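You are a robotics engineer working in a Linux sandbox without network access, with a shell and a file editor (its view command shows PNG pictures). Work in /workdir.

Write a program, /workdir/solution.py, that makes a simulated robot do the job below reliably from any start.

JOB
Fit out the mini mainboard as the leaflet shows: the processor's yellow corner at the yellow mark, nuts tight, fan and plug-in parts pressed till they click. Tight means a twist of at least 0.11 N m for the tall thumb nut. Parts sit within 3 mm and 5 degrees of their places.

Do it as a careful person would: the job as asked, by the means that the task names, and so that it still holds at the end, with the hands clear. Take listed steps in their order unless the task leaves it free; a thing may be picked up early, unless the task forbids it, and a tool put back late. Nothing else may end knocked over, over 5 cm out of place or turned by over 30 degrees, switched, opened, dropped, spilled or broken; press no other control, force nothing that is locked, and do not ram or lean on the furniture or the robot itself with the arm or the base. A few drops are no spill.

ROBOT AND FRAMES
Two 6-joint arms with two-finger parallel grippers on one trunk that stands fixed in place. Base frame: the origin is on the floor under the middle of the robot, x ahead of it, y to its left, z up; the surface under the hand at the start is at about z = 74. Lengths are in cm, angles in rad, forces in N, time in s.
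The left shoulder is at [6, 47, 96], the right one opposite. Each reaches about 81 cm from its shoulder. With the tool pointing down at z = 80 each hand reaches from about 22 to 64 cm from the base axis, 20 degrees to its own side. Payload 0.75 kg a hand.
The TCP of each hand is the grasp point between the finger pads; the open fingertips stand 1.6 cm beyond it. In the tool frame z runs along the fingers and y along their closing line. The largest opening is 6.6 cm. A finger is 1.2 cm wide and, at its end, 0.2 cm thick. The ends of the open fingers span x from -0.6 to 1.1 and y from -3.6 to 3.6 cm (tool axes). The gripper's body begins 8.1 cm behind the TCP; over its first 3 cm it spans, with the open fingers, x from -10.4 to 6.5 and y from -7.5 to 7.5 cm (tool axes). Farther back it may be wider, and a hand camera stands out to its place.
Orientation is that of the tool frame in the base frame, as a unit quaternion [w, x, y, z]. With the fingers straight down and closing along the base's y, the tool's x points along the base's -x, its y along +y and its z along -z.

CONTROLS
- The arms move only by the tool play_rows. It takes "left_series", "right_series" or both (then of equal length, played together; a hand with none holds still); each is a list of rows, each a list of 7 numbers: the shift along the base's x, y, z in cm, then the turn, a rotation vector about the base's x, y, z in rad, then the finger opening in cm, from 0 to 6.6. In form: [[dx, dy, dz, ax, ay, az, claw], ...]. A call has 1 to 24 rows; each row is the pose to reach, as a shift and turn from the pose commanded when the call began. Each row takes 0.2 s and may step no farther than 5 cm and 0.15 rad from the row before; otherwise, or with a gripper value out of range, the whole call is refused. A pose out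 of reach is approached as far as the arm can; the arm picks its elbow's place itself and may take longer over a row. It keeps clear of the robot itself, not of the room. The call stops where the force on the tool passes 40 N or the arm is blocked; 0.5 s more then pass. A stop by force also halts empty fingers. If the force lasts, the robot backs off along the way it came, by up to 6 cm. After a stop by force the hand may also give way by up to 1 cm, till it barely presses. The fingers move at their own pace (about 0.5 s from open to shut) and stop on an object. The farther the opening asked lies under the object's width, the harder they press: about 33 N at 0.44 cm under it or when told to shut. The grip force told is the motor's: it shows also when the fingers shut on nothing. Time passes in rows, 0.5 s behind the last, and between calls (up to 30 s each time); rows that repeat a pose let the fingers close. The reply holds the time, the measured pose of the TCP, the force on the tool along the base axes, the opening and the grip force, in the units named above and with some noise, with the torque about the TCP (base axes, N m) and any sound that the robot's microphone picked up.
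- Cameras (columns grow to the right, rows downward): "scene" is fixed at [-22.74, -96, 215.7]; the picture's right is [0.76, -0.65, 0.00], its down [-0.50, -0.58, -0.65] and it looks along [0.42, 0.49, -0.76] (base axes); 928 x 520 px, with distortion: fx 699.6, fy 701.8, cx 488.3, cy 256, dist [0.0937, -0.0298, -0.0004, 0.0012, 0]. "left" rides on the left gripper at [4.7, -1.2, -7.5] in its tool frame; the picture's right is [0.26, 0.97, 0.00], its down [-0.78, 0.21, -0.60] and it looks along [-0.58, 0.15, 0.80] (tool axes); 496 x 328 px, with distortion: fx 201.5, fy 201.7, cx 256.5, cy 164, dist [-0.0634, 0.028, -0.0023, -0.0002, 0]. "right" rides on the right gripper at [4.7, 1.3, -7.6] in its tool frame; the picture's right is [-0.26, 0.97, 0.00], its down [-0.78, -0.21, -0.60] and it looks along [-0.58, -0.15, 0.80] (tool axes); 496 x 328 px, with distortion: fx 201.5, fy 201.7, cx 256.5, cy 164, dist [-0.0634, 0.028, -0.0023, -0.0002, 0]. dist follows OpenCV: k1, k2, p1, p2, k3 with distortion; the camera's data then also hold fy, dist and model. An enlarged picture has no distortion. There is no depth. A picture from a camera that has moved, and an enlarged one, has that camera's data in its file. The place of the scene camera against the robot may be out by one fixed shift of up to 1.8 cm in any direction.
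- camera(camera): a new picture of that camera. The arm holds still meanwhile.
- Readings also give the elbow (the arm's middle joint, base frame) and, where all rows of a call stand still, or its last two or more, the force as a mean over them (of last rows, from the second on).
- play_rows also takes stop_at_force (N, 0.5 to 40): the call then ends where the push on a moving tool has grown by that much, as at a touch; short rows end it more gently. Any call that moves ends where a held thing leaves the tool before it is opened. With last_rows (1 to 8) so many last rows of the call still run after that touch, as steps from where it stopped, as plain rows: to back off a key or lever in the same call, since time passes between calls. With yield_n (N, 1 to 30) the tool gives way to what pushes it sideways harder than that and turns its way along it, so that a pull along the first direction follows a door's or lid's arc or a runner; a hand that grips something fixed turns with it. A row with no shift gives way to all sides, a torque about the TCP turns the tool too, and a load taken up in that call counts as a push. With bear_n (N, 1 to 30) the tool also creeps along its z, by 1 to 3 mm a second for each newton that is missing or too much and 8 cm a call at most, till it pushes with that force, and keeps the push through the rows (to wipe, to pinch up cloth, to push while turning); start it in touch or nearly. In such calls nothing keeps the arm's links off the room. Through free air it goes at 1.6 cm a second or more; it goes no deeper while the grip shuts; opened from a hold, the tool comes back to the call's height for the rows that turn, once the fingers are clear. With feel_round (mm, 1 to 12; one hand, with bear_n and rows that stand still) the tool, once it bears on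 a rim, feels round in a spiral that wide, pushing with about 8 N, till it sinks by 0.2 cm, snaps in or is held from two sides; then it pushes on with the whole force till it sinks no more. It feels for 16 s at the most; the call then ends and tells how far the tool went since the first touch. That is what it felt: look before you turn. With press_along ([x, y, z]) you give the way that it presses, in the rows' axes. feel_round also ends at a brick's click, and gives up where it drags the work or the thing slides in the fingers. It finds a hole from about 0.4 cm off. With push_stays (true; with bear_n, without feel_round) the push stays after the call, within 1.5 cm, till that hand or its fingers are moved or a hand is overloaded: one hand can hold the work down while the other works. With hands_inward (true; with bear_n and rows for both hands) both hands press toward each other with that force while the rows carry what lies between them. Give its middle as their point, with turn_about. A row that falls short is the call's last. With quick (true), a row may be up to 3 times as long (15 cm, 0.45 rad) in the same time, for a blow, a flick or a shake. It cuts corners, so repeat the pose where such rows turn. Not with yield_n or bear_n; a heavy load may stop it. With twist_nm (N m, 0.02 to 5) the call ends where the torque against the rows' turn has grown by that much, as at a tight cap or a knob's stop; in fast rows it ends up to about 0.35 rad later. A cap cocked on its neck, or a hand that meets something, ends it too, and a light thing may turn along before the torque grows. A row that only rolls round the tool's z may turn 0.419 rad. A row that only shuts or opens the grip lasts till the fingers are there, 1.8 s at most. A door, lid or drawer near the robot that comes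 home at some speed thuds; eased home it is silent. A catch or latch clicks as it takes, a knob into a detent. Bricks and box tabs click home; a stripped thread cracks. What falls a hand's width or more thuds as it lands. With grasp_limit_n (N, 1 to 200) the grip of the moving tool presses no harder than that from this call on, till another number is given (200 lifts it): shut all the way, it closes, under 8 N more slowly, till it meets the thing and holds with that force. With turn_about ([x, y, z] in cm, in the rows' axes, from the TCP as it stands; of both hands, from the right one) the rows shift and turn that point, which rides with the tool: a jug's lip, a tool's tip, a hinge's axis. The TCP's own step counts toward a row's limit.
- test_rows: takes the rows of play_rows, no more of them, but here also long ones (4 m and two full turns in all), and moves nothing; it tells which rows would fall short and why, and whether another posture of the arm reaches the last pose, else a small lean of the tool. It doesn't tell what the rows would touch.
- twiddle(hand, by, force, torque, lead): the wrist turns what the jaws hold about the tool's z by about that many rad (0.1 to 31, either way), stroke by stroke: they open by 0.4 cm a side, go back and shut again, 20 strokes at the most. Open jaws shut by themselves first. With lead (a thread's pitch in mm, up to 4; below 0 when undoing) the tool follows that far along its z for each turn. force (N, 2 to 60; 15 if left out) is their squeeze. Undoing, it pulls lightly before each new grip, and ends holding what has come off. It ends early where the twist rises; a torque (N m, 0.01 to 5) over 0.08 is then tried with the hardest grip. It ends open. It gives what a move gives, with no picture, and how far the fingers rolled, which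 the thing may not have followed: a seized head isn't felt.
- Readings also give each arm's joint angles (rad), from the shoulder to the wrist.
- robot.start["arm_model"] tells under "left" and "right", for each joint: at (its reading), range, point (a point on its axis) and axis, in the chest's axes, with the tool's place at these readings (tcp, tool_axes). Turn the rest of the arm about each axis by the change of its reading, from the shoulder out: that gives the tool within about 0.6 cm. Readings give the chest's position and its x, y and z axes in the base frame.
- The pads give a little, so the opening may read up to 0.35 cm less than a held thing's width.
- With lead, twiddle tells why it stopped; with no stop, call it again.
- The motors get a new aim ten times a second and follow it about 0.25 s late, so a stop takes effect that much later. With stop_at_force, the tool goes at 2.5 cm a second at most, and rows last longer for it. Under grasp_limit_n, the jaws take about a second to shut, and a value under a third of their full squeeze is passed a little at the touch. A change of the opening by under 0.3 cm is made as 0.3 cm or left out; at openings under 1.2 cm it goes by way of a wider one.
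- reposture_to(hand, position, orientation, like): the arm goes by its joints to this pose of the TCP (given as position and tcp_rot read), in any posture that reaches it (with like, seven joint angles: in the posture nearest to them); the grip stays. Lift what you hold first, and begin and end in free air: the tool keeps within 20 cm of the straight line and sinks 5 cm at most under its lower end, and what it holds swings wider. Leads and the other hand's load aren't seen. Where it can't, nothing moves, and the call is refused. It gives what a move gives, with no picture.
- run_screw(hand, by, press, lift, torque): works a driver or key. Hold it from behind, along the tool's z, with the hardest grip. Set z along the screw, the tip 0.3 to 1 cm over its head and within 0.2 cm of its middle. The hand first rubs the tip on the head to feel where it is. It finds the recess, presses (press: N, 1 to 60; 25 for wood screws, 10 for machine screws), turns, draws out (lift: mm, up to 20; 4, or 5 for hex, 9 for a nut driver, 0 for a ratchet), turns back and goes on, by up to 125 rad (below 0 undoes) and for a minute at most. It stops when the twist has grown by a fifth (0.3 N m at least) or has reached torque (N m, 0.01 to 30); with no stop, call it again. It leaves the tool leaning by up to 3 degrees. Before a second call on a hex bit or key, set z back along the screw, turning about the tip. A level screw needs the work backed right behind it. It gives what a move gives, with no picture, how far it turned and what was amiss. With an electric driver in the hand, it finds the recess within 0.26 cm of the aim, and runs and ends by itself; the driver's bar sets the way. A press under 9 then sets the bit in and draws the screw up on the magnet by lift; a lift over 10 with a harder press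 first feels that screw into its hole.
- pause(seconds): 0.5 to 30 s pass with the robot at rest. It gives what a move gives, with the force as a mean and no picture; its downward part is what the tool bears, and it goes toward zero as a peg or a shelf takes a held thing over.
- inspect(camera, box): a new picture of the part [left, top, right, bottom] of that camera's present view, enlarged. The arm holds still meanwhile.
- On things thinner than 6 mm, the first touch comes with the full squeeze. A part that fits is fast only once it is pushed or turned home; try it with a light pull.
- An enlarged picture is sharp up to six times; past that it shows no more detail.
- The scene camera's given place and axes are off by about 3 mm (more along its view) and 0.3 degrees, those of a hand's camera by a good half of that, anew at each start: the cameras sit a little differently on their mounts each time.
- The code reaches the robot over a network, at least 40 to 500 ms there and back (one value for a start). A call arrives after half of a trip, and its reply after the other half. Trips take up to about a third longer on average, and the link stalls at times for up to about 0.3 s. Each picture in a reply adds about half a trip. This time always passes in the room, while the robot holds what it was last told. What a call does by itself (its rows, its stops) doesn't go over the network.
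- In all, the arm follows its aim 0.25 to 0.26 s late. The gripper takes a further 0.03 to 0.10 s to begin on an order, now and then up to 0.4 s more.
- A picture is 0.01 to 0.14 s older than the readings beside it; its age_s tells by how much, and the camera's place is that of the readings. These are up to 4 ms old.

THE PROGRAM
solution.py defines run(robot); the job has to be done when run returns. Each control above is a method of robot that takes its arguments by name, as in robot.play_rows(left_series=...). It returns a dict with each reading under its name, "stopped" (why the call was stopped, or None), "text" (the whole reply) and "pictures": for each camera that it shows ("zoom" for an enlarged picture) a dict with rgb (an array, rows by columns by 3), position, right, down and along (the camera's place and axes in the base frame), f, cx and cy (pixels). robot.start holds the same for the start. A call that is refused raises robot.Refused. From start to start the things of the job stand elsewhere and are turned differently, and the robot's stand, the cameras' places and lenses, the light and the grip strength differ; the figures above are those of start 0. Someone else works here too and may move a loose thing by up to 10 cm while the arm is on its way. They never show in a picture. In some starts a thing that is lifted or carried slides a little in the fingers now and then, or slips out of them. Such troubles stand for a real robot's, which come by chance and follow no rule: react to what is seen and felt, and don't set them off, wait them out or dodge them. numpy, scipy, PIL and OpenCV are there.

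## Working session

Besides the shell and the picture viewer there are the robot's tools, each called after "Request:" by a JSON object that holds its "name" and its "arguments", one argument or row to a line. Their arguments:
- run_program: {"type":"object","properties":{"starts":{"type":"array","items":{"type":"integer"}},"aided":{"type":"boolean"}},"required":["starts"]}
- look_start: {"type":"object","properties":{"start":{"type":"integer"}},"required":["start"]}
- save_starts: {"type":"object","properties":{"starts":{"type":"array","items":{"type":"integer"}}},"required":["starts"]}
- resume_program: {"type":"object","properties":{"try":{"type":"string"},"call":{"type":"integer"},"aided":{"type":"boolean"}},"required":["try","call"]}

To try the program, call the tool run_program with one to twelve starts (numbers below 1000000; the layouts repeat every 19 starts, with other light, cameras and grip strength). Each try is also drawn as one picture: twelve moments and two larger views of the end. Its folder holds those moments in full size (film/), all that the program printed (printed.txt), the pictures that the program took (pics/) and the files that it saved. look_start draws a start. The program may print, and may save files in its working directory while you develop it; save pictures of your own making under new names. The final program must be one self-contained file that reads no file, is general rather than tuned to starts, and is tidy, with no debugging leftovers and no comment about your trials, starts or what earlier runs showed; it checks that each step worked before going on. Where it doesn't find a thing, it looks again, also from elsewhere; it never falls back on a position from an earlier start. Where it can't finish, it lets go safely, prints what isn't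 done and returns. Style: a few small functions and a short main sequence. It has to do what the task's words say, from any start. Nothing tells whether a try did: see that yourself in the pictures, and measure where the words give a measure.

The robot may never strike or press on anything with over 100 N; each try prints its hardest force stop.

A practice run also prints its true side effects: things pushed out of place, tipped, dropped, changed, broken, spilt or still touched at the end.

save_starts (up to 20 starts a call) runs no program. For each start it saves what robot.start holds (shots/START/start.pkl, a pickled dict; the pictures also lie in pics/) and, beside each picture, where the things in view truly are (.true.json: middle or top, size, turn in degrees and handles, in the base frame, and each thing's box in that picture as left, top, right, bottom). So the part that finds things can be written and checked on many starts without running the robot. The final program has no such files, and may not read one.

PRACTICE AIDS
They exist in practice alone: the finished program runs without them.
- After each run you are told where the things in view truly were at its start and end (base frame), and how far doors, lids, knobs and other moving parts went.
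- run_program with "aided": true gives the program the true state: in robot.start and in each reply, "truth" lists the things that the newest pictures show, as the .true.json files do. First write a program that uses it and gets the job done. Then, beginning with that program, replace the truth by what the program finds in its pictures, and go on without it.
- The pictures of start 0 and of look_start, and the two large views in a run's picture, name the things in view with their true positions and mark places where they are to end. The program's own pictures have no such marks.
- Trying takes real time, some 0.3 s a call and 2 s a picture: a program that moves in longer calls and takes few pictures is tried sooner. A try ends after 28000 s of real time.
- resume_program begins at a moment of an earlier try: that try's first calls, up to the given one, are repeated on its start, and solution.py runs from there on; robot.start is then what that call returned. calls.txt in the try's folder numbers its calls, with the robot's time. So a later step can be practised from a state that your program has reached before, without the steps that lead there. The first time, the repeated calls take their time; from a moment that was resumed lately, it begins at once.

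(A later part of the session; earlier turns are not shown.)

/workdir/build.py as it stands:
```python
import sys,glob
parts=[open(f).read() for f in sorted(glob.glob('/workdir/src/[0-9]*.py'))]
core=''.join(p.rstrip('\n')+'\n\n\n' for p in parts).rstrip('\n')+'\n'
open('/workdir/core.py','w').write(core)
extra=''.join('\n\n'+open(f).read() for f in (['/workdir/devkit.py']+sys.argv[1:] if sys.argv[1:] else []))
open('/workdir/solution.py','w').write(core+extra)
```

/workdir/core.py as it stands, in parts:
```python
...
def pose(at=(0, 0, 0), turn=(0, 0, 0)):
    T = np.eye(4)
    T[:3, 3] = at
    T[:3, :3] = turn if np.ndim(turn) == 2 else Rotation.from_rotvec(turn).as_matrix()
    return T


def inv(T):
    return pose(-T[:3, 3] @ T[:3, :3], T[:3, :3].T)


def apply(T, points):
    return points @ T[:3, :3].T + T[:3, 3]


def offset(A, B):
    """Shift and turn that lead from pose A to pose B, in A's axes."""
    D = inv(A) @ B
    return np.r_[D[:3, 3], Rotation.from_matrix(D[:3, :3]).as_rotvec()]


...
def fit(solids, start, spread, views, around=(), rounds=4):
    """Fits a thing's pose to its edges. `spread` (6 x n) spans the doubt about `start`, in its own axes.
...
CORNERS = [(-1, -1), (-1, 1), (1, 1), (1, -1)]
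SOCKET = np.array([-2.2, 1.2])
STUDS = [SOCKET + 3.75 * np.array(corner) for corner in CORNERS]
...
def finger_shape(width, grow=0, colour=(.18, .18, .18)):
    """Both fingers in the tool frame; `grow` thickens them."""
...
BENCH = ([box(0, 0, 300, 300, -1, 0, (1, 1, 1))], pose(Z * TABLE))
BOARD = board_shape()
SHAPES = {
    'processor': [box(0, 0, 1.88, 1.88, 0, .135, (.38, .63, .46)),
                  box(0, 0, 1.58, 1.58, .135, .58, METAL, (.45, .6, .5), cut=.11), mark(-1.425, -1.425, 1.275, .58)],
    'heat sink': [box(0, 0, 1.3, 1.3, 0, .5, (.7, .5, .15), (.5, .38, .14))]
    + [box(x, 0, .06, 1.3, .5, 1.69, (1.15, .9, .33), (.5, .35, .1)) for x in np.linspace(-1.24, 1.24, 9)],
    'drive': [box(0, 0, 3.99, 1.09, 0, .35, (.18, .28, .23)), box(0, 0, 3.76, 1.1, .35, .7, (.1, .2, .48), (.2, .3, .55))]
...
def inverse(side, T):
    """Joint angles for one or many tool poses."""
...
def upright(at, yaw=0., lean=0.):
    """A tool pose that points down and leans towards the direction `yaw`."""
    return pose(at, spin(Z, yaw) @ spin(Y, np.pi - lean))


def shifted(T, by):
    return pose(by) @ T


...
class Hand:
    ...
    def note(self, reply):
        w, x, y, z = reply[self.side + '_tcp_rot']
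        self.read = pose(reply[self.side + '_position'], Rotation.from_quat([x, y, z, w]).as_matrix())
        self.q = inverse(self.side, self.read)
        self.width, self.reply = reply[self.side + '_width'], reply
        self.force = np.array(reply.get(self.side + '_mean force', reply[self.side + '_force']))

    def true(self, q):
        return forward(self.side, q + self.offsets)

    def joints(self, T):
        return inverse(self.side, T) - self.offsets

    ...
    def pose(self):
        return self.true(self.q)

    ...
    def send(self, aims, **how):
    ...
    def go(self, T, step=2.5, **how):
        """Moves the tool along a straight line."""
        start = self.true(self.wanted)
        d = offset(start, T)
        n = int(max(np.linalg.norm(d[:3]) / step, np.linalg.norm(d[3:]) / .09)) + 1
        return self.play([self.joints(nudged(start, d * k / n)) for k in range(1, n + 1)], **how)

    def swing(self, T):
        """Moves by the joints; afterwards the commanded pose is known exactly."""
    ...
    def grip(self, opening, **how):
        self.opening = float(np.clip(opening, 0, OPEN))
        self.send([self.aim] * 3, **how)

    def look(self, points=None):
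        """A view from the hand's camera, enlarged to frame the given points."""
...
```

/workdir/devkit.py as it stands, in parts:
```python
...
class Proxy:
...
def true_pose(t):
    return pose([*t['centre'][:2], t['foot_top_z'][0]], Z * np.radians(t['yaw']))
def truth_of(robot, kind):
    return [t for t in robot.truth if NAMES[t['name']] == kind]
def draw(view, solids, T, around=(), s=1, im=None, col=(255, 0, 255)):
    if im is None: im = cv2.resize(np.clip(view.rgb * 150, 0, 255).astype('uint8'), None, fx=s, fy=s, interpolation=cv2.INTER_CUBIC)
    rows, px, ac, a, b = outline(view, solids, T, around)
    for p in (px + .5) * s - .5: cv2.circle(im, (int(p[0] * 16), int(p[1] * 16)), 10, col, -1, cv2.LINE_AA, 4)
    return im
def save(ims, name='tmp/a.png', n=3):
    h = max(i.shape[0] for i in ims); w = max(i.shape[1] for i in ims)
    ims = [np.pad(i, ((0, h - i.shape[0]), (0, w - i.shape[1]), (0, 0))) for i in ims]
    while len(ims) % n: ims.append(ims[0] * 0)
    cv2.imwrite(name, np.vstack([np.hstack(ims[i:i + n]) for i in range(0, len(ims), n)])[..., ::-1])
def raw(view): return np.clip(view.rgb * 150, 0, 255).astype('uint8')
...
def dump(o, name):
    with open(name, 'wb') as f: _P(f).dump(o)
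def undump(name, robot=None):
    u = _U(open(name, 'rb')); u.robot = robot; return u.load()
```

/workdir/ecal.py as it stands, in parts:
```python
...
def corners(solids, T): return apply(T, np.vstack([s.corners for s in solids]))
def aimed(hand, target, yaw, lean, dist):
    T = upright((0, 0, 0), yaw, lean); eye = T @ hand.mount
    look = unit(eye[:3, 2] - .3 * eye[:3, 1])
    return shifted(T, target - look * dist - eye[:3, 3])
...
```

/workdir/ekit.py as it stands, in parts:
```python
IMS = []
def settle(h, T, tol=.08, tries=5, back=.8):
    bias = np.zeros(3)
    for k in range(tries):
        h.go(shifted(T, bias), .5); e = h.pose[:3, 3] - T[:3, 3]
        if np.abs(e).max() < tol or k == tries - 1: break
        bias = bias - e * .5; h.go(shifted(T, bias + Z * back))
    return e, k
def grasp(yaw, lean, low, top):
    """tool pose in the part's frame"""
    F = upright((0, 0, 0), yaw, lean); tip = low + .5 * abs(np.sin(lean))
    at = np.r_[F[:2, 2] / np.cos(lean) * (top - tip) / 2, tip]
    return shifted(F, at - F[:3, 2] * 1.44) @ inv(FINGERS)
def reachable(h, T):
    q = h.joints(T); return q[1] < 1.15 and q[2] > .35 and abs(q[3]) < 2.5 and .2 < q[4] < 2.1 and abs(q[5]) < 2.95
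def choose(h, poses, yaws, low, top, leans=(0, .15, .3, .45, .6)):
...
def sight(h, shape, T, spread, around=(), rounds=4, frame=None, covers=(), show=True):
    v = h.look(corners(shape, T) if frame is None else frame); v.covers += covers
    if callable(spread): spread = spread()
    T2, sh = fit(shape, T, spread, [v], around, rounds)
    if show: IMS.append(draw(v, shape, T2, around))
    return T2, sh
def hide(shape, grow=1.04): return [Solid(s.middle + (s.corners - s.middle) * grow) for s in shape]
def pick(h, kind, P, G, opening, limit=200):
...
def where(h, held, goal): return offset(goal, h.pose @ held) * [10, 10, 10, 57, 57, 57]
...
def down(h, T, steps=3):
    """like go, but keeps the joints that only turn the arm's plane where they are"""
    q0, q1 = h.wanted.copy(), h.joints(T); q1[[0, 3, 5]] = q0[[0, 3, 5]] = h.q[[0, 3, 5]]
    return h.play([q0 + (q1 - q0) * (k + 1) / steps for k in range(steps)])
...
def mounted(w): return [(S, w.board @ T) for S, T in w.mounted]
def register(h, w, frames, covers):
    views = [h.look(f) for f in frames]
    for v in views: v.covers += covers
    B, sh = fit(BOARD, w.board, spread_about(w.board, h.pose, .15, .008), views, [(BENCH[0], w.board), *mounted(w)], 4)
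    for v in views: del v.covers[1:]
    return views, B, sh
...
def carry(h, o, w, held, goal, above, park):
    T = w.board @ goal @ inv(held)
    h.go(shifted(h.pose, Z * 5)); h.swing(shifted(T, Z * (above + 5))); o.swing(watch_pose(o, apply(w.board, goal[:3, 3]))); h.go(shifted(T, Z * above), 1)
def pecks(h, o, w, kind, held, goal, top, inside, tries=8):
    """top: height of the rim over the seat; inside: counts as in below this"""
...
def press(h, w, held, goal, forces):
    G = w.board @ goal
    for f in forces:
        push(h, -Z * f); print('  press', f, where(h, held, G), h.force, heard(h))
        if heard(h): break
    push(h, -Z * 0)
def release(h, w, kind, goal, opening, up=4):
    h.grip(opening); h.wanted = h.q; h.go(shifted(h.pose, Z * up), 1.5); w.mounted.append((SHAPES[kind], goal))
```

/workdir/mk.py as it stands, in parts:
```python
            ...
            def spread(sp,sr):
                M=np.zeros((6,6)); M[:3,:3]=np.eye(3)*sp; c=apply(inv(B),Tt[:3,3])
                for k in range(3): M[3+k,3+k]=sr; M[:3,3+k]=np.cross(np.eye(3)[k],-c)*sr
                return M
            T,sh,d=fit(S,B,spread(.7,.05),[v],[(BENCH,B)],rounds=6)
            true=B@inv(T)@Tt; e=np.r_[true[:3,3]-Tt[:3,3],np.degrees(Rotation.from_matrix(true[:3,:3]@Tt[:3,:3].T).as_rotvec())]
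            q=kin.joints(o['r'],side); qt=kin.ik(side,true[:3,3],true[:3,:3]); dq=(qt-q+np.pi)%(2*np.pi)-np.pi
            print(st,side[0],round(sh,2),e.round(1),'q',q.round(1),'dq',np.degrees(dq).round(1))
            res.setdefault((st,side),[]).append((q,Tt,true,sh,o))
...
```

View /workdir/tmp/a.png

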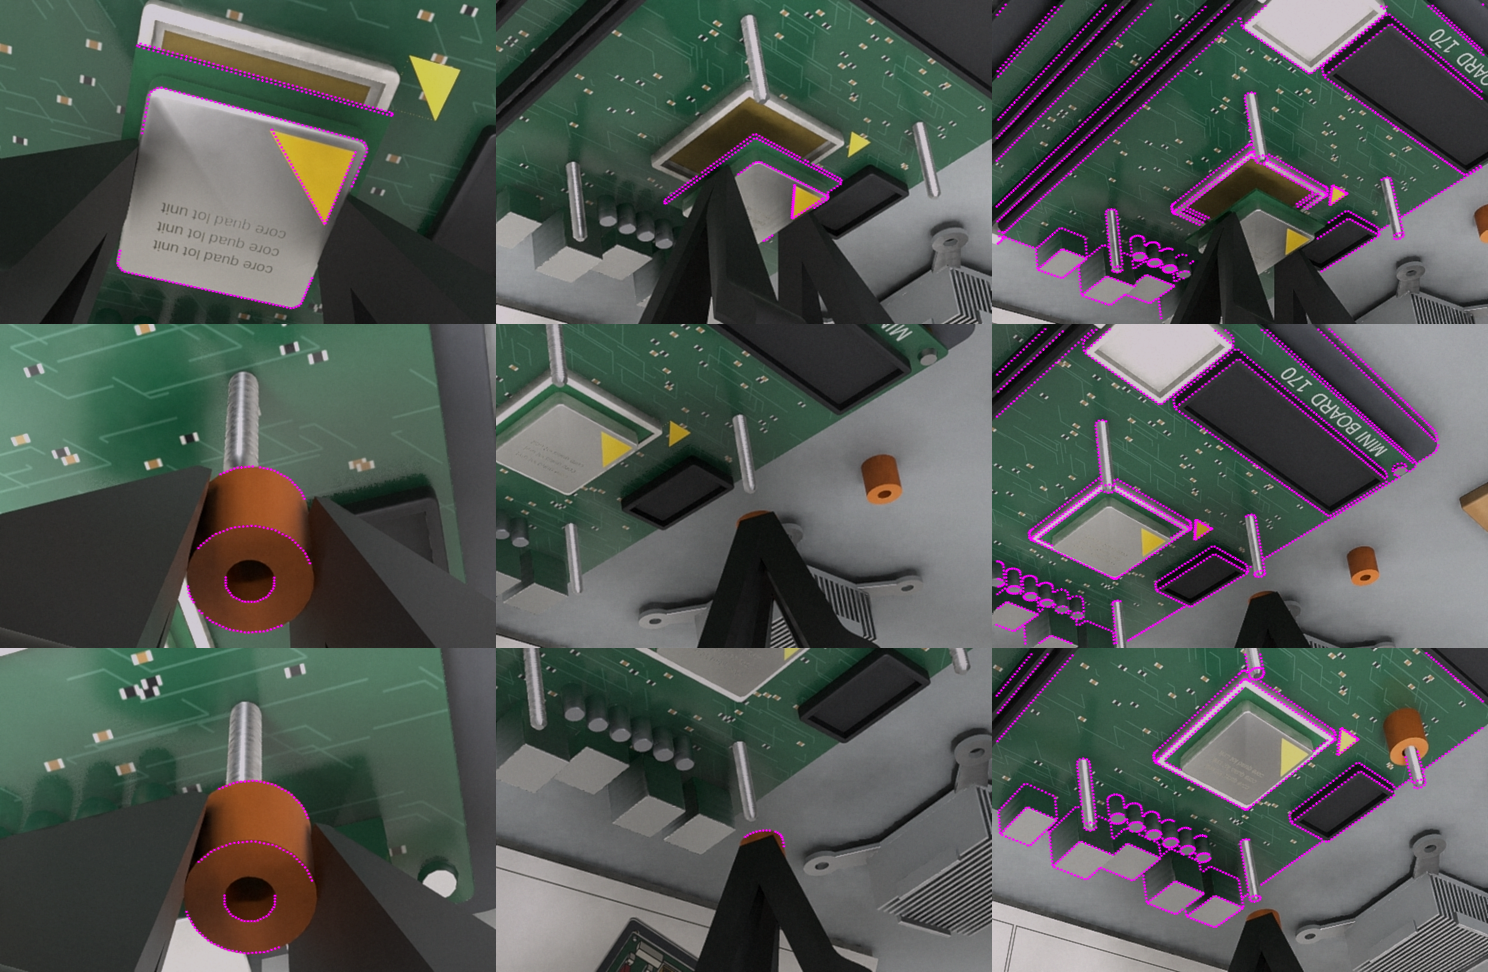

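View /workdir/runs/025_start4/film.png

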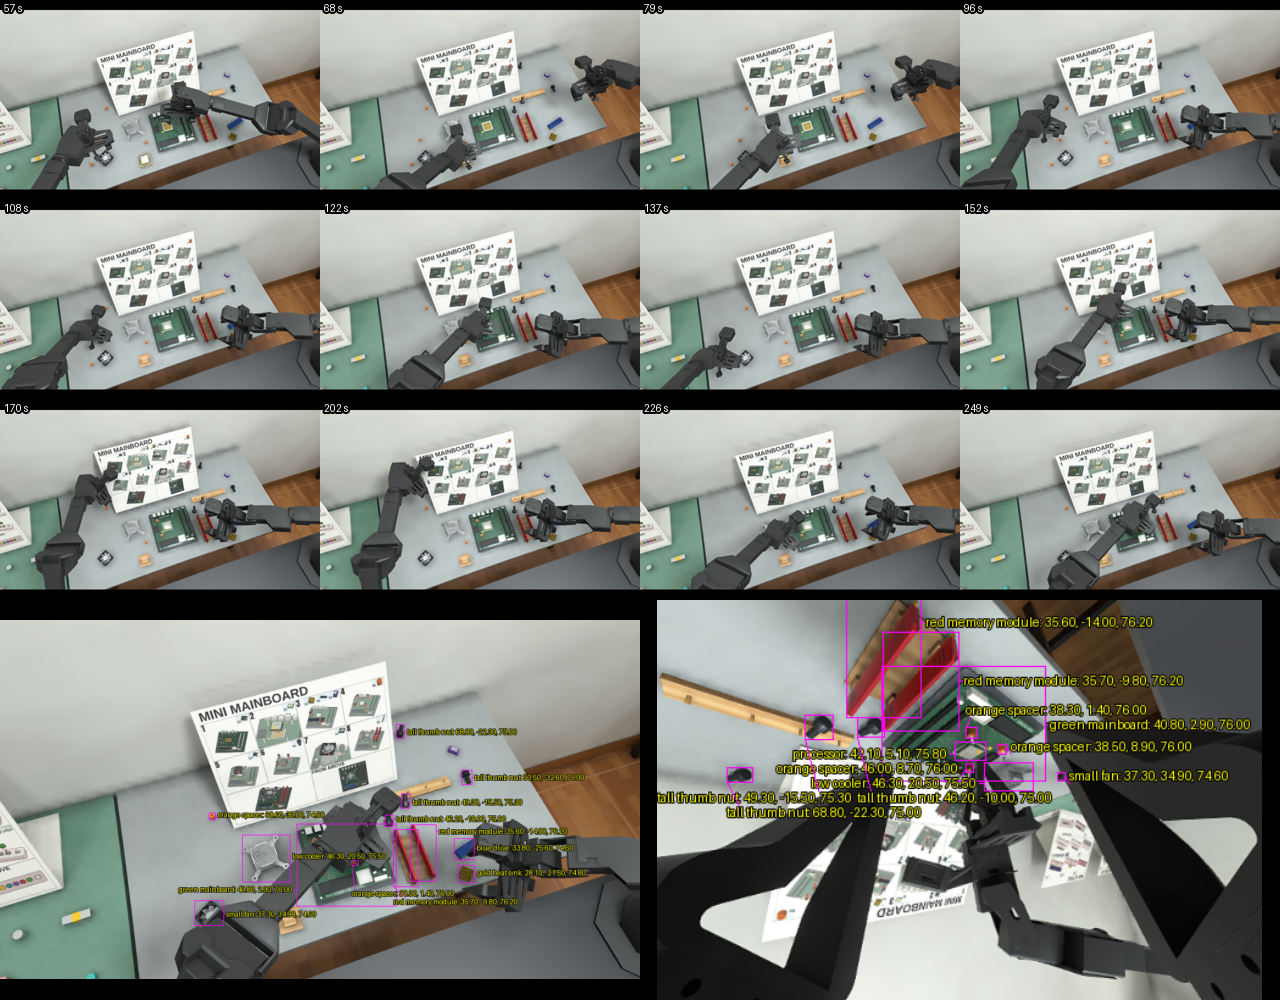

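```bash
cd /workdir && cat > e11.py <<'EOF'
def run(robot):
    robot = Proxy(robot, 195)
    (L, R), w, park, n = undump('/workdir/runs/025_start4/state.pkl', robot); h, o = L, R
    P = pose((46.07, 20.33, 74), Z * np.radians(-86.6)); goal = pose((*SOCKET, 2.1))
    held = pick(h, 'cooler', P, choose(h, [P, w.board @ goal], np.array([1, 3]) * np.pi / 2, 1.7, 3.02), 6.6)
    carry(h, o, w, held, goal, 2.5, park)
    held = pecks(h, o, w, 'cooler', held, goal, 1.4, 1.1)
    down(h, shifted(w.board @ goal @ inv(held), -Z * .1), 5); print('  down', where(h, held, w.board @ goal), h.force)
    press(h, w, held, goal, [4]); release(h, w, 'cooler', goal, 6.6)
    L.swing(park[L]); h, o = R, L
    P = pose((47.25, -10.67, 74.99), Z * np.radians(149)) @ pose(turn=Y * np.pi / 2)
    h.swing(aimed(h, P[:3, 3], .7, .1, 17)); S = SHAPES['nut']
    P, sh = sight(h, S, P, np.array([.05, .3, .3, .15, .02, 0]), [BENCH], 5); print('nut', sh, P[:3, 3], P[:3, 2], P[:3, 1])
    best = []
    for yaw, lean in ((0, .78), (0, -.78), (np.pi, .78), (np.pi, -.78)):
        G = grasp(yaw, lean, 2.1, 3.3)
        if (P @ G)[2, 2] > -.5 or not reachable(h, P @ G): continue
        for a in np.arange(24) * np.pi / 12:
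            goal = pose((*STUDS[3], 2.72), Z * a); T = w.board @ goal @ G
            if reachable(h, T): best.append((np.abs(h.joints(T) - h.joints(P @ G)).sum() - T[0, 2], yaw, lean, a))
    _, yaw, lean, a = min(best); print(yaw, lean, a); G = grasp(yaw, lean, 2.1, 3.3); goal = pose((*STUDS[3], 2.72), Z * a)
    held = pick(h, 'nut', P, G, 3.2)
    carry(h, o, w, held, goal, 2.3, park)
    held = pecks(h, o, w, 'nut', held, goal, 1.24, 1.1, 4)
    press(h, w, held, goal, [2, 4, 6])
    dump(((L, R), w, park, robot.n, held, goal), 'state.pkl'); print('call', robot.n)
    release(h, w, 'nut', goal, 3.)
    IMS.append(raw(o.look(corners(S, shifted(w.board @ goal, Z)))))
    save(IMS, 'o.png', 3)
EOF
python3 build.py ecal.py ekit.py e11.py
```

```text
(no output)
```

Request:
{"name": "resume_program", "arguments": {
  "try": "025_start4",
  "call": 195
}}

```text
start 4: the program ran to its end; ended at 331 s after 64 calls; force stops 7, the hardest at 56 N; side effects: none; picture: runs/026_start4/film.png
truly, at the start (base frame, cm): green mainboard middle [40.8, 2.9, 76.0], turned -92.0 degrees; processor middle [30.9, 19.0, 75.7], turned -93.0 degrees; low cooler middle [46.3, 20.5, 75.5], turned -86.0 degrees; orange spacer middle [46.1, 35.7, 74.6], turned -87.0 degrees; orange spacer middle [36.5, 41.0, 74.6], turned -29.0 degrees; orange spacer middle [60.6, 30.0, 74.6], turned 125.0 degrees; orange spacer middle [38.3, 16.4, 74.6], turned -101.0 degrees; tall thumb nut middle [46.2, -10.0, 75.0], turned -21.0 degrees; tall thumb nut middle [49.3, -15.5, 75.3], turned 130.0 degrees; tall thumb nut middle [68.8, -22.3, 75.0], turned -33.0 degrees; tall thumb nut middle [50.5, -32.6, 75.0], turned 174.0 degrees; red memory module middle [35.7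, -9.8, 76.2], turned -92.0 degrees; red memory module middle [35.6, -14.0, 76.2], turned -92.0 degrees; small fan middle [37.3, 34.9, 74.6], turned -148.0 degrees; blue drive middle [33.8, -25.6, 74.6], turned -75.0 degrees; gold heat sink middle [28.1, -21.5, 74.8], turned -44.0 degrees
truly, at the end (base frame, cm): green mainboard middle [40.8, 2.9, 76.0], turned -92.0 degrees; processor middle [42.1, 5.0, 75.8], turned -91.0 degrees; low cooler middle [42.0, 5.0, 77.7], turned -92.0 degrees; orange spacer middle [38.4, 8.8, 76.0], turned -87.0 degrees; orange spacer middle [45.9, 8.7, 76.0], turned -29.0 degrees; orange spacer middle [60.6, 30.0, 74.6], turned 125.0 degrees; orange spacer middle [38.1, 1.4, 76.0], turned -100.0 degrees; tall thumb nut middle [38.2, 1.4, 78.8], turned 169.0 degrees; tall thumb nut middle [49.3, -15.5, 75.3], turned 130.0 degrees; tall thumb nut middle [68.8, -22.3, 75.0], turned -33.0 degrees; tall thumb nut middle [50.5, -32.6, 75.0], turned 174.0 degrees; red memory module middle [36.0, -8.7, 76.2], turned -86.0 degrees; red memory module middle [36.2, -12.9, 76.2], turned -86.0 degrees; small fan middle [37.3, 34.9, 74.6], turned -148.0 degrees; blue drive middle [33.8, -25.6, 74.6], turned -75.0 degrees; gold heat sink middle [28.1, -21.5, 74.8], turned -44.0 degrees
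grasp (np.float64(1.5707963267948966), 0)
seen 0.6 [-0.01 -0.02 -0.    0.05  0.04  0.04]
settle (array([ 0.06, -0.01,  0.03]), 0)
width 5.42 33.3
held 0.53 moved [-0.03 -0.   -0.01] [-0.17 -0.13  0.07]
relate [0.93 0.7  0.62] board [ 0.04 -0.03 -0.  ] held [0.   0.   0.03] [0.14 0.09 0.01]
  peck 0 [-2.93 -0.31 15.61] [-0.28 -0.06  7.62] [-0.21  0.31 -0.12] [-3.77 -0.65 -1.6 ] []
  down [ 0.09 -0.28  0.    0.12 -0.04 -0.17] [ 0.7 -1.   4.2]
  press 4 [ 0.1  -0.38  0.    0.12 -0.04 -0.17] [ 0.   -0.05  3.04] []
nut 0.7170654608623163 [ 47.29 -10.71  74.98] [-0.93  0.36 -0.  ] [-0.36 -0.93  0.  ]
0 0.78 1.5707963267948966
seen 0.72 [ 0.16 -0.29  0.05  0.02  0.01  0.18]
settle (array([-0.07, -0.05,  0.04]), 3)
width 1.84 32.6
held 0.76 moved [ 0.23 -0.03 -0.05] [-0.28  0.44  0.19]
relate [0.63 0.64 0.82] board [-0.3  -0.03  0.16] held [ 0.04  0.   -0.05] [-0.02  0.16  0.01]
  peck 3 [-3.14  0.25 13.92] [-0.37  1.28  8.95] [-0.26  0.48  0.27] [-2.88  0.11  1.6 ] []
  press 2 [-1.04 -0.16  7.66  0.05  0.96  0.04] [ 1.29  0.58 -0.17] []
  press 4 [-1.45 -0.14  5.54  0.57  1.6  -0.35] [3.05 1.47 0.04] []
  press 6 [-1.98 -0.16  4.34  0.83  2.12 -0.47] [2.79 2.88 2.66] []
call 256
```

View /workdir/runs/026_start4/o.png

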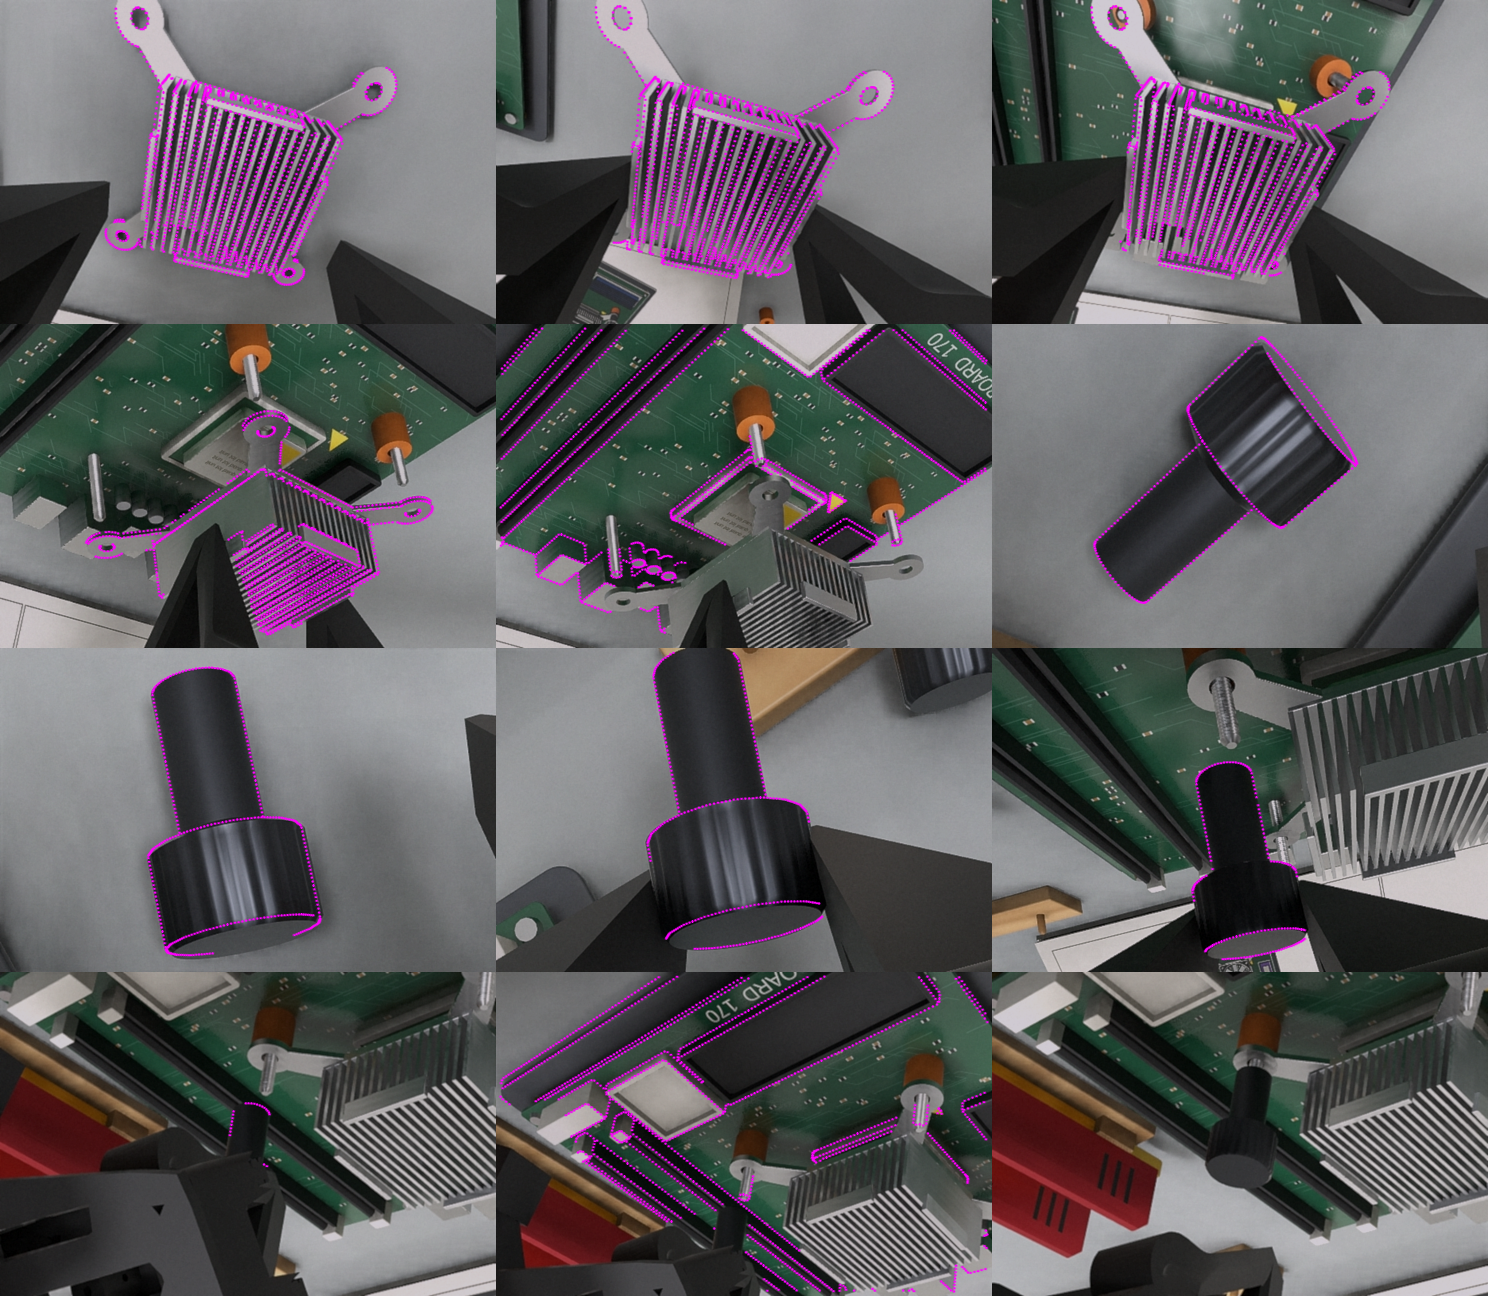

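```bash
cd /workdir && cat > e12.py <<'EOF'
def run(robot):
    robot = Proxy(robot, 256)
    (L, R), w, park, n, held, goal = undump('/workdir/runs/026_start4/state.pkl', robot); h, o = R, L
    release(h, w, 'nut', goal, 3.); w.mounted.pop(); S = SHAPES['nut']
    P = w.board @ goal @ pose(Z * .43); G = choose(h, [P], np.arange(12) * np.pi / 6, 2.1, 3.3)
    h.swing(shifted(P @ G, Z * 6)); h.go(shifted(P @ G, Z * 2.5))
    views, w.board, sh = register(h, w, [apply(w.board, goal[:3, 3] + np.array([[i * 6, j * 6, 0] for i, j in CORNERS]))], [(hide(S, 1.1), P)])
    P = w.board @ goal @ pose(Z * .43); print('settle', settle(h, P @ G))
    def height():
        views, B, sh = register(o, w, [apply(w.board, goal[:3, 3] + np.array([[i * 6, j * 6, 0] for i, j in CORNERS])), corners(S, P)], [(hide(S, 1.1), P), (finger_shape(h.width, .06, None), h.pose)])
        views[1].covers += [(finger_shape(h.width, .06, None), h.pose)]
        U, sh = fit(S, B @ goal @ pose(Z * .2), np.array([.03, .03, .2, .02, .02, 0]), views[1:], [(BOARD, B), (BENCH[0], B), *mounted(w)], 4)
        IMS.append(draw(views[1], S, U, [(BOARD, B), *mounted(w)])); print('   height', sh, offset(B @ goal, U) * [10, 10, 10, 57, 57, 57], 'hand', offset(P @ G, h.pose) * [10, 10, 10, 57, 57, 57])
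    height(); dump(((L, R), w, park, robot.n, G, goal), 'state.pkl'); print('call', robot.n)
    for k in range(7):
        t = h.reply['time']; h.note(robot.twiddle(hand='right', by=6.28, force=15, torque=.16, lead=.7)); print(h.reply['time'] - t, h.reply['stopped'], '|', extra(h.reply), h.reply['right_torque'], h.width); height()
        if h.reply['stopped']: break
    print(list(h.reply)); save(IMS, 'o.png', 3)
EOF
python3 build.py ecal.py ekit.py e12.py
```

```text
(no output)
```

Request:
{"name": "resume_program", "arguments": {
  "try": "026_start4",
  "call": 256
}}

```text
start 4: the program ran to its end; ended at 347 s after 17 calls; force stops 0; side effects: none; picture: runs/027_start4/film.png
truly, at the start (base frame, cm): green mainboard middle [40.8, 2.9, 76.0], turned -92.0 degrees; processor middle [30.9, 19.0, 75.7], turned -93.0 degrees; low cooler middle [46.3, 20.5, 75.5], turned -86.0 degrees; orange spacer middle [46.1, 35.7, 74.6], turned -87.0 degrees; orange spacer middle [36.5, 41.0, 74.6], turned -29.0 degrees; orange spacer middle [60.6, 30.0, 74.6], turned 125.0 degrees; orange spacer middle [38.3, 16.4, 74.6], turned -101.0 degrees; tall thumb nut middle [46.2, -10.0, 75.0], turned -21.0 degrees; tall thumb nut middle [49.3, -15.5, 75.3], turned 130.0 degrees; tall thumb nut middle [68.8, -22.3, 75.0], turned -33.0 degrees; tall thumb nut middle [50.5, -32.6, 75.0], turned 174.0 degrees; red memory module middle [35.7, -9.8, 76.2], turned -92.0 degrees; red memory module middle [35.6, -14.0, 76.2], turned -92.0 degrees; small fan middle [37.3, 34.9, 74.6], turned -148.0 degrees; blue drive middle [33.8, -25.6, 74.6], turned -75.0 degrees; gold heat sink middle [28.1, -21.5, 74.8], turned -44.0 degrees
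truly, at the end (base frame, cm): green mainboard middle [40.8, 2.9, 76.0], turned -92.0 degrees; processor middle [42.1, 5.1, 75.8], turned -92.0 degrees; low cooler middle [45.8, 27.0, 75.5], turned -95.0 degrees; orange spacer middle [38.5, 8.9, 76.0], turned -87.0 degrees; orange spacer middle [45.9, 8.7, 76.0], turned -29.0 degrees; orange spacer middle [60.6, 30.0, 74.6], turned 125.0 degrees; orange spacer middle [38.2, 1.4, 76.0], turned -100.0 degrees; tall thumb nut middle [36.2, 1.6, 76.5], turned 88.0 degrees; tall thumb nut middle [49.3, -15.5, 75.3], turned 130.0 degrees; tall thumb nut middle [68.8, -22.3, 75.0], turned -33.0 degrees; tall thumb nut middle [50.5, -32.6, 75.0], turned 174.0 degrees; red memory module middle [35.9, -8.7, 76.2], turned -86.0 degrees; red memory module middle [36.1, -12.9, 76.2], turned -86.0 degrees; small fan middle [37.3, 34.9, 74.6], turned -148.0 degrees; blue drive middle [33.8, -25.6, 74.6], turned -75.0 degrees; gold heat sink middle [28.1, -21.5, 74.8], turned -44.0 degrees
grasp (np.float64(1.0471975511965976), 0)
settle (array([ 0.01, -0.  , -0.03]), 3)
   height 0.08879545457739667 [ 0.01  0.03  0.69 -0.38  0.08  0.  ] hand [-0.03 -0.13  0.32  0.05  0.08 -0.08]
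call 270
4.2999999999999545 the jaws are shut, and hold nothing | stops so far: 7, the hardest at 56 N | fingers rolled: 0.0 | strokes: 0 | stopped: the jaws are shut, and hold nothing [0.03, 0.0, -0.03] 0.0
   height 0.03427945628736178 [-0.   -0.02  2.64  0.1  -0.06  0.  ] hand [-1.39 -0.56  0.51  0.11 -0.02 -0.08]
['stopped', 'text', 'time', 'left_position', 'left_tcp_rot', 'left_force', 'left_mean force', 'left_torque', 'left_width', 'left_grasp_force', 'left_joint angles', 'left_elbow', 'right_position', 'right_tcp_rot', 'right_force', 'right_mean force', 'right_torque', 'right_width', 'right_grasp_force', 'right_joint angles', 'right_elbow', 'chest position', 'chest axes', 'stops so far', 'fingers rolled', 'strokes', 'pictures']
```

```bash
cd /workdir && python3 - <<'EOF'
a=open('e11.py').read(); b=open('e12.py').read()
a=a[:a.index("    dump(((L, R), w, park, robot.n, held, goal)")].replace("press(h, w, held, goal, [2, 4, 6])","down(h, shifted(w.board @ goal @ inv(held), Z * .4), 4); print(where(h, held, w.board @ goal), h.force); IMS.clear()")
b=b[b.index("    release(h, w, 'nut'"):]
open('e13.py','w').write(a+b)
EOF
python3 build.py ecal.py ekit.py e13.py
```

```text
(no output)
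```

Request:
{"name": "resume_program", "arguments": {
  "try": "025_start4",
  "call": 195
}}

```text
start 4: the program ran to its end; ended at 382 s after 75 calls; force stops 0; side effects: pc nut0 is still touched; picture: runs/028_start4/film.png
truly, at the start (base frame, cm): green mainboard middle [40.8, 2.9, 76.0], turned -92.0 degrees; processor middle [30.9, 19.0, 75.7], turned -93.0 degrees; low cooler middle [46.3, 20.5, 75.5], turned -86.0 degrees; orange spacer middle [46.1, 35.7, 74.6], turned -87.0 degrees; orange spacer middle [36.5, 41.0, 74.6], turned -29.0 degrees; orange spacer middle [60.6, 30.0, 74.6], turned 125.0 degrees; orange spacer middle [38.3, 16.4, 74.6], turned -101.0 degrees; tall thumb nut middle [46.2, -10.0, 75.0], turned -21.0 degrees; tall thumb nut middle [49.3, -15.5, 75.3], turned 130.0 degrees; tall thumb nut middle [68.8, -22.3, 75.0], turned -33.0 degrees; tall thumb nut middle [50.5, -32.6, 75.0], turned 174.0 degrees; red memory module middle [35.7, -9.8, 76.2], turned -92.0 degrees; red memory module middle [35.6, -14.0, 76.2], turned -92.0 degrees; small fan middle [37.3, 34.9, 74.6], turned -148.0 degrees; blue drive middle [33.8, -25.6, 74.6], turned -75.0 degrees; gold heat sink middle [28.1, -21.5, 74.8], turned -44.0 degrees
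truly, at the end (base frame, cm): green mainboard middle [40.7, 2.8, 76.0], turned -92.0 degrees; processor middle [42.0, 4.9, 75.8], turned -91.0 degrees; low cooler middle [45.6, 17.8, 75.5], turned -69.0 degrees; orange spacer middle [38.4, 8.8, 76.0], turned -87.0 degrees; orange spacer middle [45.8, 8.6, 76.0], turned -29.0 degrees; orange spacer middle [60.6, 30.0, 74.6], turned 125.0 degrees; orange spacer middle [38.1, 1.3, 76.0], turned -100.0 degrees; tall thumb nut middle [38.1, 1.3, 78.8], turned -180.0 degrees; tall thumb nut middle [49.3, -15.5, 75.3], turned 130.0 degrees; tall thumb nut middle [68.8, -22.3, 75.0], turned -33.0 degrees; tall thumb nut middle [50.5, -32.6, 75.0], turned 174.0 degrees; red memory module middle [36.0, -8.6, 76.2], turned -85.0 degrees; red memory module middle [36.4, -12.8, 76.2], turned -85.0 degrees; small fan middle [37.3, 34.9, 74.6], turned -148.0 degrees; blue drive middle [33.8, -25.6, 74.6], turned -75.0 degrees; gold heat sink middle [28.1, -21.5, 74.8], turned -44.0 degrees
grasp (np.float64(1.5707963267948966), 0)
seen 0.6 [-0.01 -0.02 -0.    0.05  0.04  0.04]
settle (array([-0.04,  0.05,  0.02]), 1)
width 5.42 33.0
held 0.18 moved [ 0.02 -0.22  0.01] [ 0.16  1.01 -0.82]
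relate [0.92 0.78 0.15] board [ 0.03 -0.01 -0.01] held [ 0.06 -0.07  0.04] [-0.7  -1.45 -0.89]
  peck 3 [-0.43  0.1  18.57] [ 0.06 -0.37  9.18] [-0.09  0.05  0.03] [-4.4   0.05  0.3 ] []
  down [ 0.63 -0.28 -0.32  0.11 -0.42 -0.03] [ 0.9 -0.9  0.7]
  press 4 [ 0.27 -0.48 -0.62  0.11 -0.3  -0.03] [-0.28  0.48  0.31] []
nut 0.7191997291209555 [ 47.28 -10.69  74.98] [-0.93  0.36 -0.  ] [-0.36 -0.93  0.  ]
0 0.78 1.5707963267948966
seen 0.74 [ 0.17 -0.3   0.04  0.02  0.    0.2 ]
settle (array([-0.01,  0.03,  0.05]), 2)
width 1.84 33.2
held 0.76 moved [ 0.21 -0.14 -0.08] [-0.15  0.85 -0.08]
relate [0.74 0.69 0.78] board [-0.27 -0.02  0.17] held [ 0.04 -0.01 -0.06] [-0.09  0.18  0.07]
  peck 2 [-1.44  0.36 15.76] [-0.61  0.69  8.48] [-0.07  0.65 -0.04] [-2.66  0.08  2.  ] []
[-0.64 -0.25  3.83 -0.13  0.81  0.08] [1.  0.4 1.5]
grasp (np.float64(1.0471975511965976), 0)
settle (array([ 0.07,  0.04, -0.01]), 2)
   height 0.7274551975692469 [ 0.06  0.    4.5  -0.28  0.31  0.  ] hand [-0.72 -0.35  0.19  0.06 -0.01  0.01]
call 267
40.60000000000002 the arm has no room for the strokes | stops so far: 7, the hardest at 56 N | fingers rolled: 6.161 | strokes: 6 | stopped: the arm has no room for the strokes [-0.04, 0.04, 0.05] 1.9
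   height 0.591073723616157 [ 0.05 -0.    3.81 -0.28  0.08  0.  ] hand [  3.99   0.2    2.3    2.05  -0.42 147.44]
['stopped', 'text', 'time', 'left_position', 'left_tcp_rot', 'left_force', 'left_torque', 'left_width', 'left_grasp_force', 'left_joint angles', 'left_elbow', 'right_position', 'right_tcp_rot', 'right_force', 'right_torque', 'right_width', 'right_grasp_force', 'right_joint angles', 'right_elbow', 'chest position', 'chest axes', 'stops so far', 'fingers rolled', 'strokes', 'pictures']
```

```bash
cd /workdir && python3 - <<'EOF'
a=open('e13.py').read()
a=a.replace("    held = pick(h, 'cooler', P, choose(h, [P, w.board @ goal], np.array([1, 3]) * np.pi / 2, 1.7, 3.02), 6.6)\n    carry(h, o, w, held, goal, 2.5, park)\n",
"""    for k in range(3):
        held = pick(h, 'cooler', P, choose(h, [P, w.board @ goal], np.array([1, 3]) * np.pi / 2, 1.7, 3.02), 6.6)
        carry(h, o, w, held, goal, 2.5, park); print('width now', h.width, [(l[0], l[3].get('stopped'), l[3].get('heard')) for l in robot.log[-6:]])
        if h.width > 5: break
        h.swing(park[h]); robot.camera(camera='scene'); P = true_pose(truth_of(robot, 'cooler')[0]); P[:2, 3] -= (.2, .15)
""")
a=a[:a.index("    P = w.board @ goal @ pose(Z * .43); G = choose")]+'''
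    P = w.board @ goal @ pose(Z * .45); G = upright((0, 0, 2.2 + 1.62), 0, 0)
    q = h.joints(P @ G); q[5] = -2.6; G = inv(P) @ h.true(q)
    h.swing(shifted(P @ G, Z * 6)); h.go(shifted(P @ G, Z * 2.5))
    views, w.board, sh = register(h, w, [apply(w.board, goal[:3, 3] + np.array([[i * 6, j * 6, 0] for i, j in CORNERS]))], [(hide(S, 1.1), P)])
    P = w.board @ goal @ pose(Z * .45); print('settle', settle(h, P @ G))
    def height():
        views, B, sh = register(o, w, [apply(w.board, goal[:3, 3] + np.array([[i * 6, j * 6, 0] for i, j in CORNERS])), corners(S, P)], [(hide(S, 1.1), P), (finger_shape(h.width, .06, None), h.pose)])
        views[1].covers += [(finger_shape(h.width, .06, None), h.pose)]
        U, sh = fit(S, B @ goal @ pose(Z * .2), np.array([.03, .03, .2, .02, .02, 0]), views[1:], [(BOARD, B), (BENCH[0], B), *mounted(w)], 4)
        IMS.append(draw(views[1], S, U, [(BOARD, B), *mounted(w)])); print('   height', round(sh, 2), offset(B @ goal, U)[2] * 10, 'hand', offset(P @ G, h.pose)[:3] * 10)
    def roll(by, step=.4, still=0, **how):
        n = int(abs(by) / step) + 1; h.send([h.aim @ pose(turn=Z * by * min(k + 1, n) / n) for k in range(n + still)], **how)
        return f"q6 {h.q[5]:.3f} lag {(inverse(h.side, h.aim) - h.q)[5] * 1000:.0f} tq {h.reply['right_torque'][2]} F {h.force} w {h.width} g {h.reply['right_grasp_force']} {h.reply['stopped']} {h.reply.get('heard')}"
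    print('call', robot.n); dump(((L, R), w, park, robot.n, G, goal), 'state.pkl')
    for k in range(9):
        h.grip(0, grasp_limit_n=6); print(k, roll(5.2, still=3), round(h.reply['time'])); h.grip(2.8); roll(-5.2)
        if k > 4 or k == 0: height()
    for f in (6, 10, 15, 20, 27, 40):
        h.grip(0, grasp_limit_n=f)
        for k in range(3): print(f, roll(.12, .06, 3))
    h.grip(2.8); height(); save(IMS, 'o.png', 3)
'''
open('e14.py','w').write(a)
EOF
python3 build.py ecal.py ekit.py e14.py
```

```text
(no output)
```

Request:
{"name": "resume_program", "arguments": {
  "try": "025_start4",
  "call": 195,
  "aided": true
}}

```text
start 4: the program ran to its end; ended at 491 s after 142 calls; force stops 0; side effects: pc nut0 is still touched; picture: runs/029_start4/film.png
truly, at the start (base frame, cm): green mainboard middle [40.8, 2.9, 76.0], turned -92.0 degrees; processor middle [30.9, 19.0, 75.7], turned -93.0 degrees; low cooler middle [46.3, 20.5, 75.5], turned -86.0 degrees; orange spacer middle [46.1, 35.7, 74.6], turned -87.0 degrees; orange spacer middle [36.5, 41.0, 74.6], turned -29.0 degrees; orange spacer middle [60.6, 30.0, 74.6], turned 125.0 degrees; orange spacer middle [38.3, 16.4, 74.6], turned -101.0 degrees; tall thumb nut middle [46.2, -10.0, 75.0], turned -21.0 degrees; tall thumb nut middle [49.3, -15.5, 75.3], turned 130.0 degrees; tall thumb nut middle [68.8, -22.3, 75.0], turned -33.0 degrees; tall thumb nut middle [50.5, -32.6, 75.0], turned 174.0 degrees; red memory module middle [35.7, -9.8, 76.2], turned -92.0 degrees; red memory module middle [35.6, -14.0, 76.2], turned -92.0 degrees; small fan middle [37.3, 34.9, 74.6], turned -148.0 degrees; blue drive middle [33.8, -25.6, 74.6], turned -75.0 degrees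; gold heat sink middle [28.1, -21.5, 74.8], turned -44.0 degrees
truly, at the end (base frame, cm): green mainboard middle [38.1, -0.6, 76.0], turned 102.0 degrees; processor middle [37.3, -3.1, 75.8], turned 102.0 degrees; low cooler middle [37.4, -3.1, 77.7], turned 102.0 degrees; orange spacer middle [41.8, -6.0, 76.0], turned 107.0 degrees; orange spacer middle [34.5, -7.5, 76.0], turned 165.0 degrees; orange spacer middle [60.6, 30.0, 74.6], turned 125.0 degrees; orange spacer middle [40.3, 1.4, 76.0], turned 94.0 degrees; tall thumb nut middle [40.2, 1.4, 78.5], turned -2.0 degrees; tall thumb nut middle [49.3, -15.5, 75.3], turned 130.0 degrees; tall thumb nut middle [68.8, -22.3, 75.0], turned -33.0 degrees; tall thumb nut middle [50.5, -32.6, 75.0], turned 174.0 degrees; red memory module middle [38.0, -14.4, 76.2], turned -75.0 degrees; red memory module middle [38.9, -18.5, 76.2], turned -75.0 degrees; small fan middle [37.3, 34.9, 74.6], turned -148.0 degrees; blue drive middle [33.8, -25.6, 74.6], turned -75.0 degrees; gold heat sink middle [28.1, -21.5, 74.8], turned -44.0 degrees
.02]), 1)
call 264
0 q6 2.603 lag 6 tq 0.1 F [2.41 2.63 4.85] w 1.92 g 5.9 None None 347
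   height 0.66 4.016164336801609 hand [-1.07  1.16  6.25]
1 q6 2.603 lag 6 tq 0.07 F [1.91 2.02 0.84] w 1.92 g 7.8 None None 359
2 q6 2.577 lag 32 tq 0.88 F [1.   1.13 0.87] w 1.8 g 5.0 None None 370
3 q6 -1.394 lag 0 tq -0.01 F [-2.6 -4.3  0.1] w 0.0 g 3.0 stopped in row 4 (right hand): the held thing left the tool; the commanded pose is now the measured one None 379
4 q6 2.142 lag -3536 tq 0.04 F [-4.27 -5.37  0.29] w 0.0 g 24.6 None None 389
5 q6 2.145 lag -3539 tq 0.05 F [-3.98 -5.76  0.13] w 0.0 g 26.0 None None 401
   height 0.07 5.242820567275288 hand [-10.69  -4.34   2.17]
6 q6 2.146 lag -3541 tq 0.06 F [-4.59 -6.33  0.52] w 0.0 g 25.9 None None 414
   height 0.09 3.8279364272996474 hand [-10.63  -3.67   2.36]
7 q6 2.148 lag -3542 tq 0.04 F [-2.98 -4.21  0.5 ] w 0.0 g 25.9 None None 426
   height 0.13 0.08585773006785757 hand [-10.58  -3.77   2.84]
8 q6 2.144 lag -3538 tq 0.07 F [ 2.47  3.83 -0.41] w 0.0 g 12.2 None None 439
   height 0.18 4.219869545549244 hand [-10.02  -3.32   1.55]
6 q6 -2.950 lag 2759 tq 0.1 F [2.2  2.68 0.12] w 0.0 g 24.7 None None
6 q6 -2.829 lag 2758 tq 0.04 F [-1.17 -1.72 -0.03] w 0.0 g 24.5 None None
6 q6 -2.710 lag 2759 tq 0.02 F [-0.79 -1.47 -1.06] w 0.0 g 24.1 None None
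10 q6 -2.587 lag 2756 tq 0.05 F [ 2.81  4.36 -0.71] w 0.0 g 24.2 None None
10 q6 -2.469 lag 2758 tq 0.05 F [ 5.08  6.97 -1.44] w 0.0 g 24.9 None None
10 q6 -2.350 lag 2759 tq 0.04 F [ 1.7   2.46 -1.37] w 0.0 g 24.9 None None
15 q6 -2.224 lag 2754 tq 0.06 F [-0.05 -0.16 -1.73] w 0.0 g 24.7 None None
15 q6 -2.108 lag 2757 tq 0.05 F [ 3.73  5.3  -1.24] w 0.0 g 24.2 None None
15 q6 -1.982 lag 2751 tq 0.07 F [-1.06 -1.35 -1.17] w 0.0 g 24.8 None None
20 q6 -1.867 lag 2757 tq 0.05 F [ 3.12  4.47 -1.46] w 0.0 g 25.3 None None
20 q6 -1.740 lag 2749 tq 0.03 F [ 1.59  2.   -1.11] w 0.0 g 24.0 None None
20 q6 -1.620 lag 2749 tq 0.0 F [ 1.96  3.03 -1.54] w 0.0 g 24.1 None None
27 q6 -1.495 lag 2744 tq 0.06 F [-0.48 -0.55 -0.98] w 0.0 g 24.6 None None
27 q6 -1.382 lag 2751 tq 0.06 F [ 2.33  3.27 -0.87] w 0.0 g 25.0 None None
27 q6 -1.255 lag 2744 tq 0.03 F [-0.76 -1.69 -1.05] w 0.0 g 24.8 None None
40 q6 -1.133 lag 2742 tq 0.07 F [-0.95 -2.03 -0.94] w 0.0 g 25.1 None None
40 q6 -1.011 lag 2741 tq 0.03 F [ 1.51  2.24 -1.  ] w 0.0 g 24.4 None None
40 q6 -0.891 lag 2741 tq 0.0 F [ 1.84  2.65 -0.94] w 0.0 g 24.2 None None
   height 0.16 0.9289783088850356 hand [-11.56  -6.86  11.36]
```

```bash
cd /workdir
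python3 - <<'EOF'
a=open('e14.py').read()
a=a[:a.index("    for k in range(9):")]+'''
    robot.log.clear()
    for k in range(2):
        h.grip(0, grasp_limit_n=10); print(k, roll(5.2, .3, still=3, twist_nm=.1), round(h.reply['time'])); h.grip(2.8); roll(-2.6 - h.q[5]); height()
    h.grip(0)
    for k in range(30):
        print(k, roll(.15, .05, 3, twist_nm=.15))
        if abs(h.reply['right_torque'][2]) > .3: break
    print(extra(h.reply))
    h.grip(2.8); height(); save(IMS, 'o.png', 3)
'''
a=a.replace("F {h.force} w {h.width} g {h.reply['right_grasp_force']} ","")
open('e15.py','w').write(a)
EOF
python3 build.py ecal.py ekit.py e15.py
```

```text
(no output)
```

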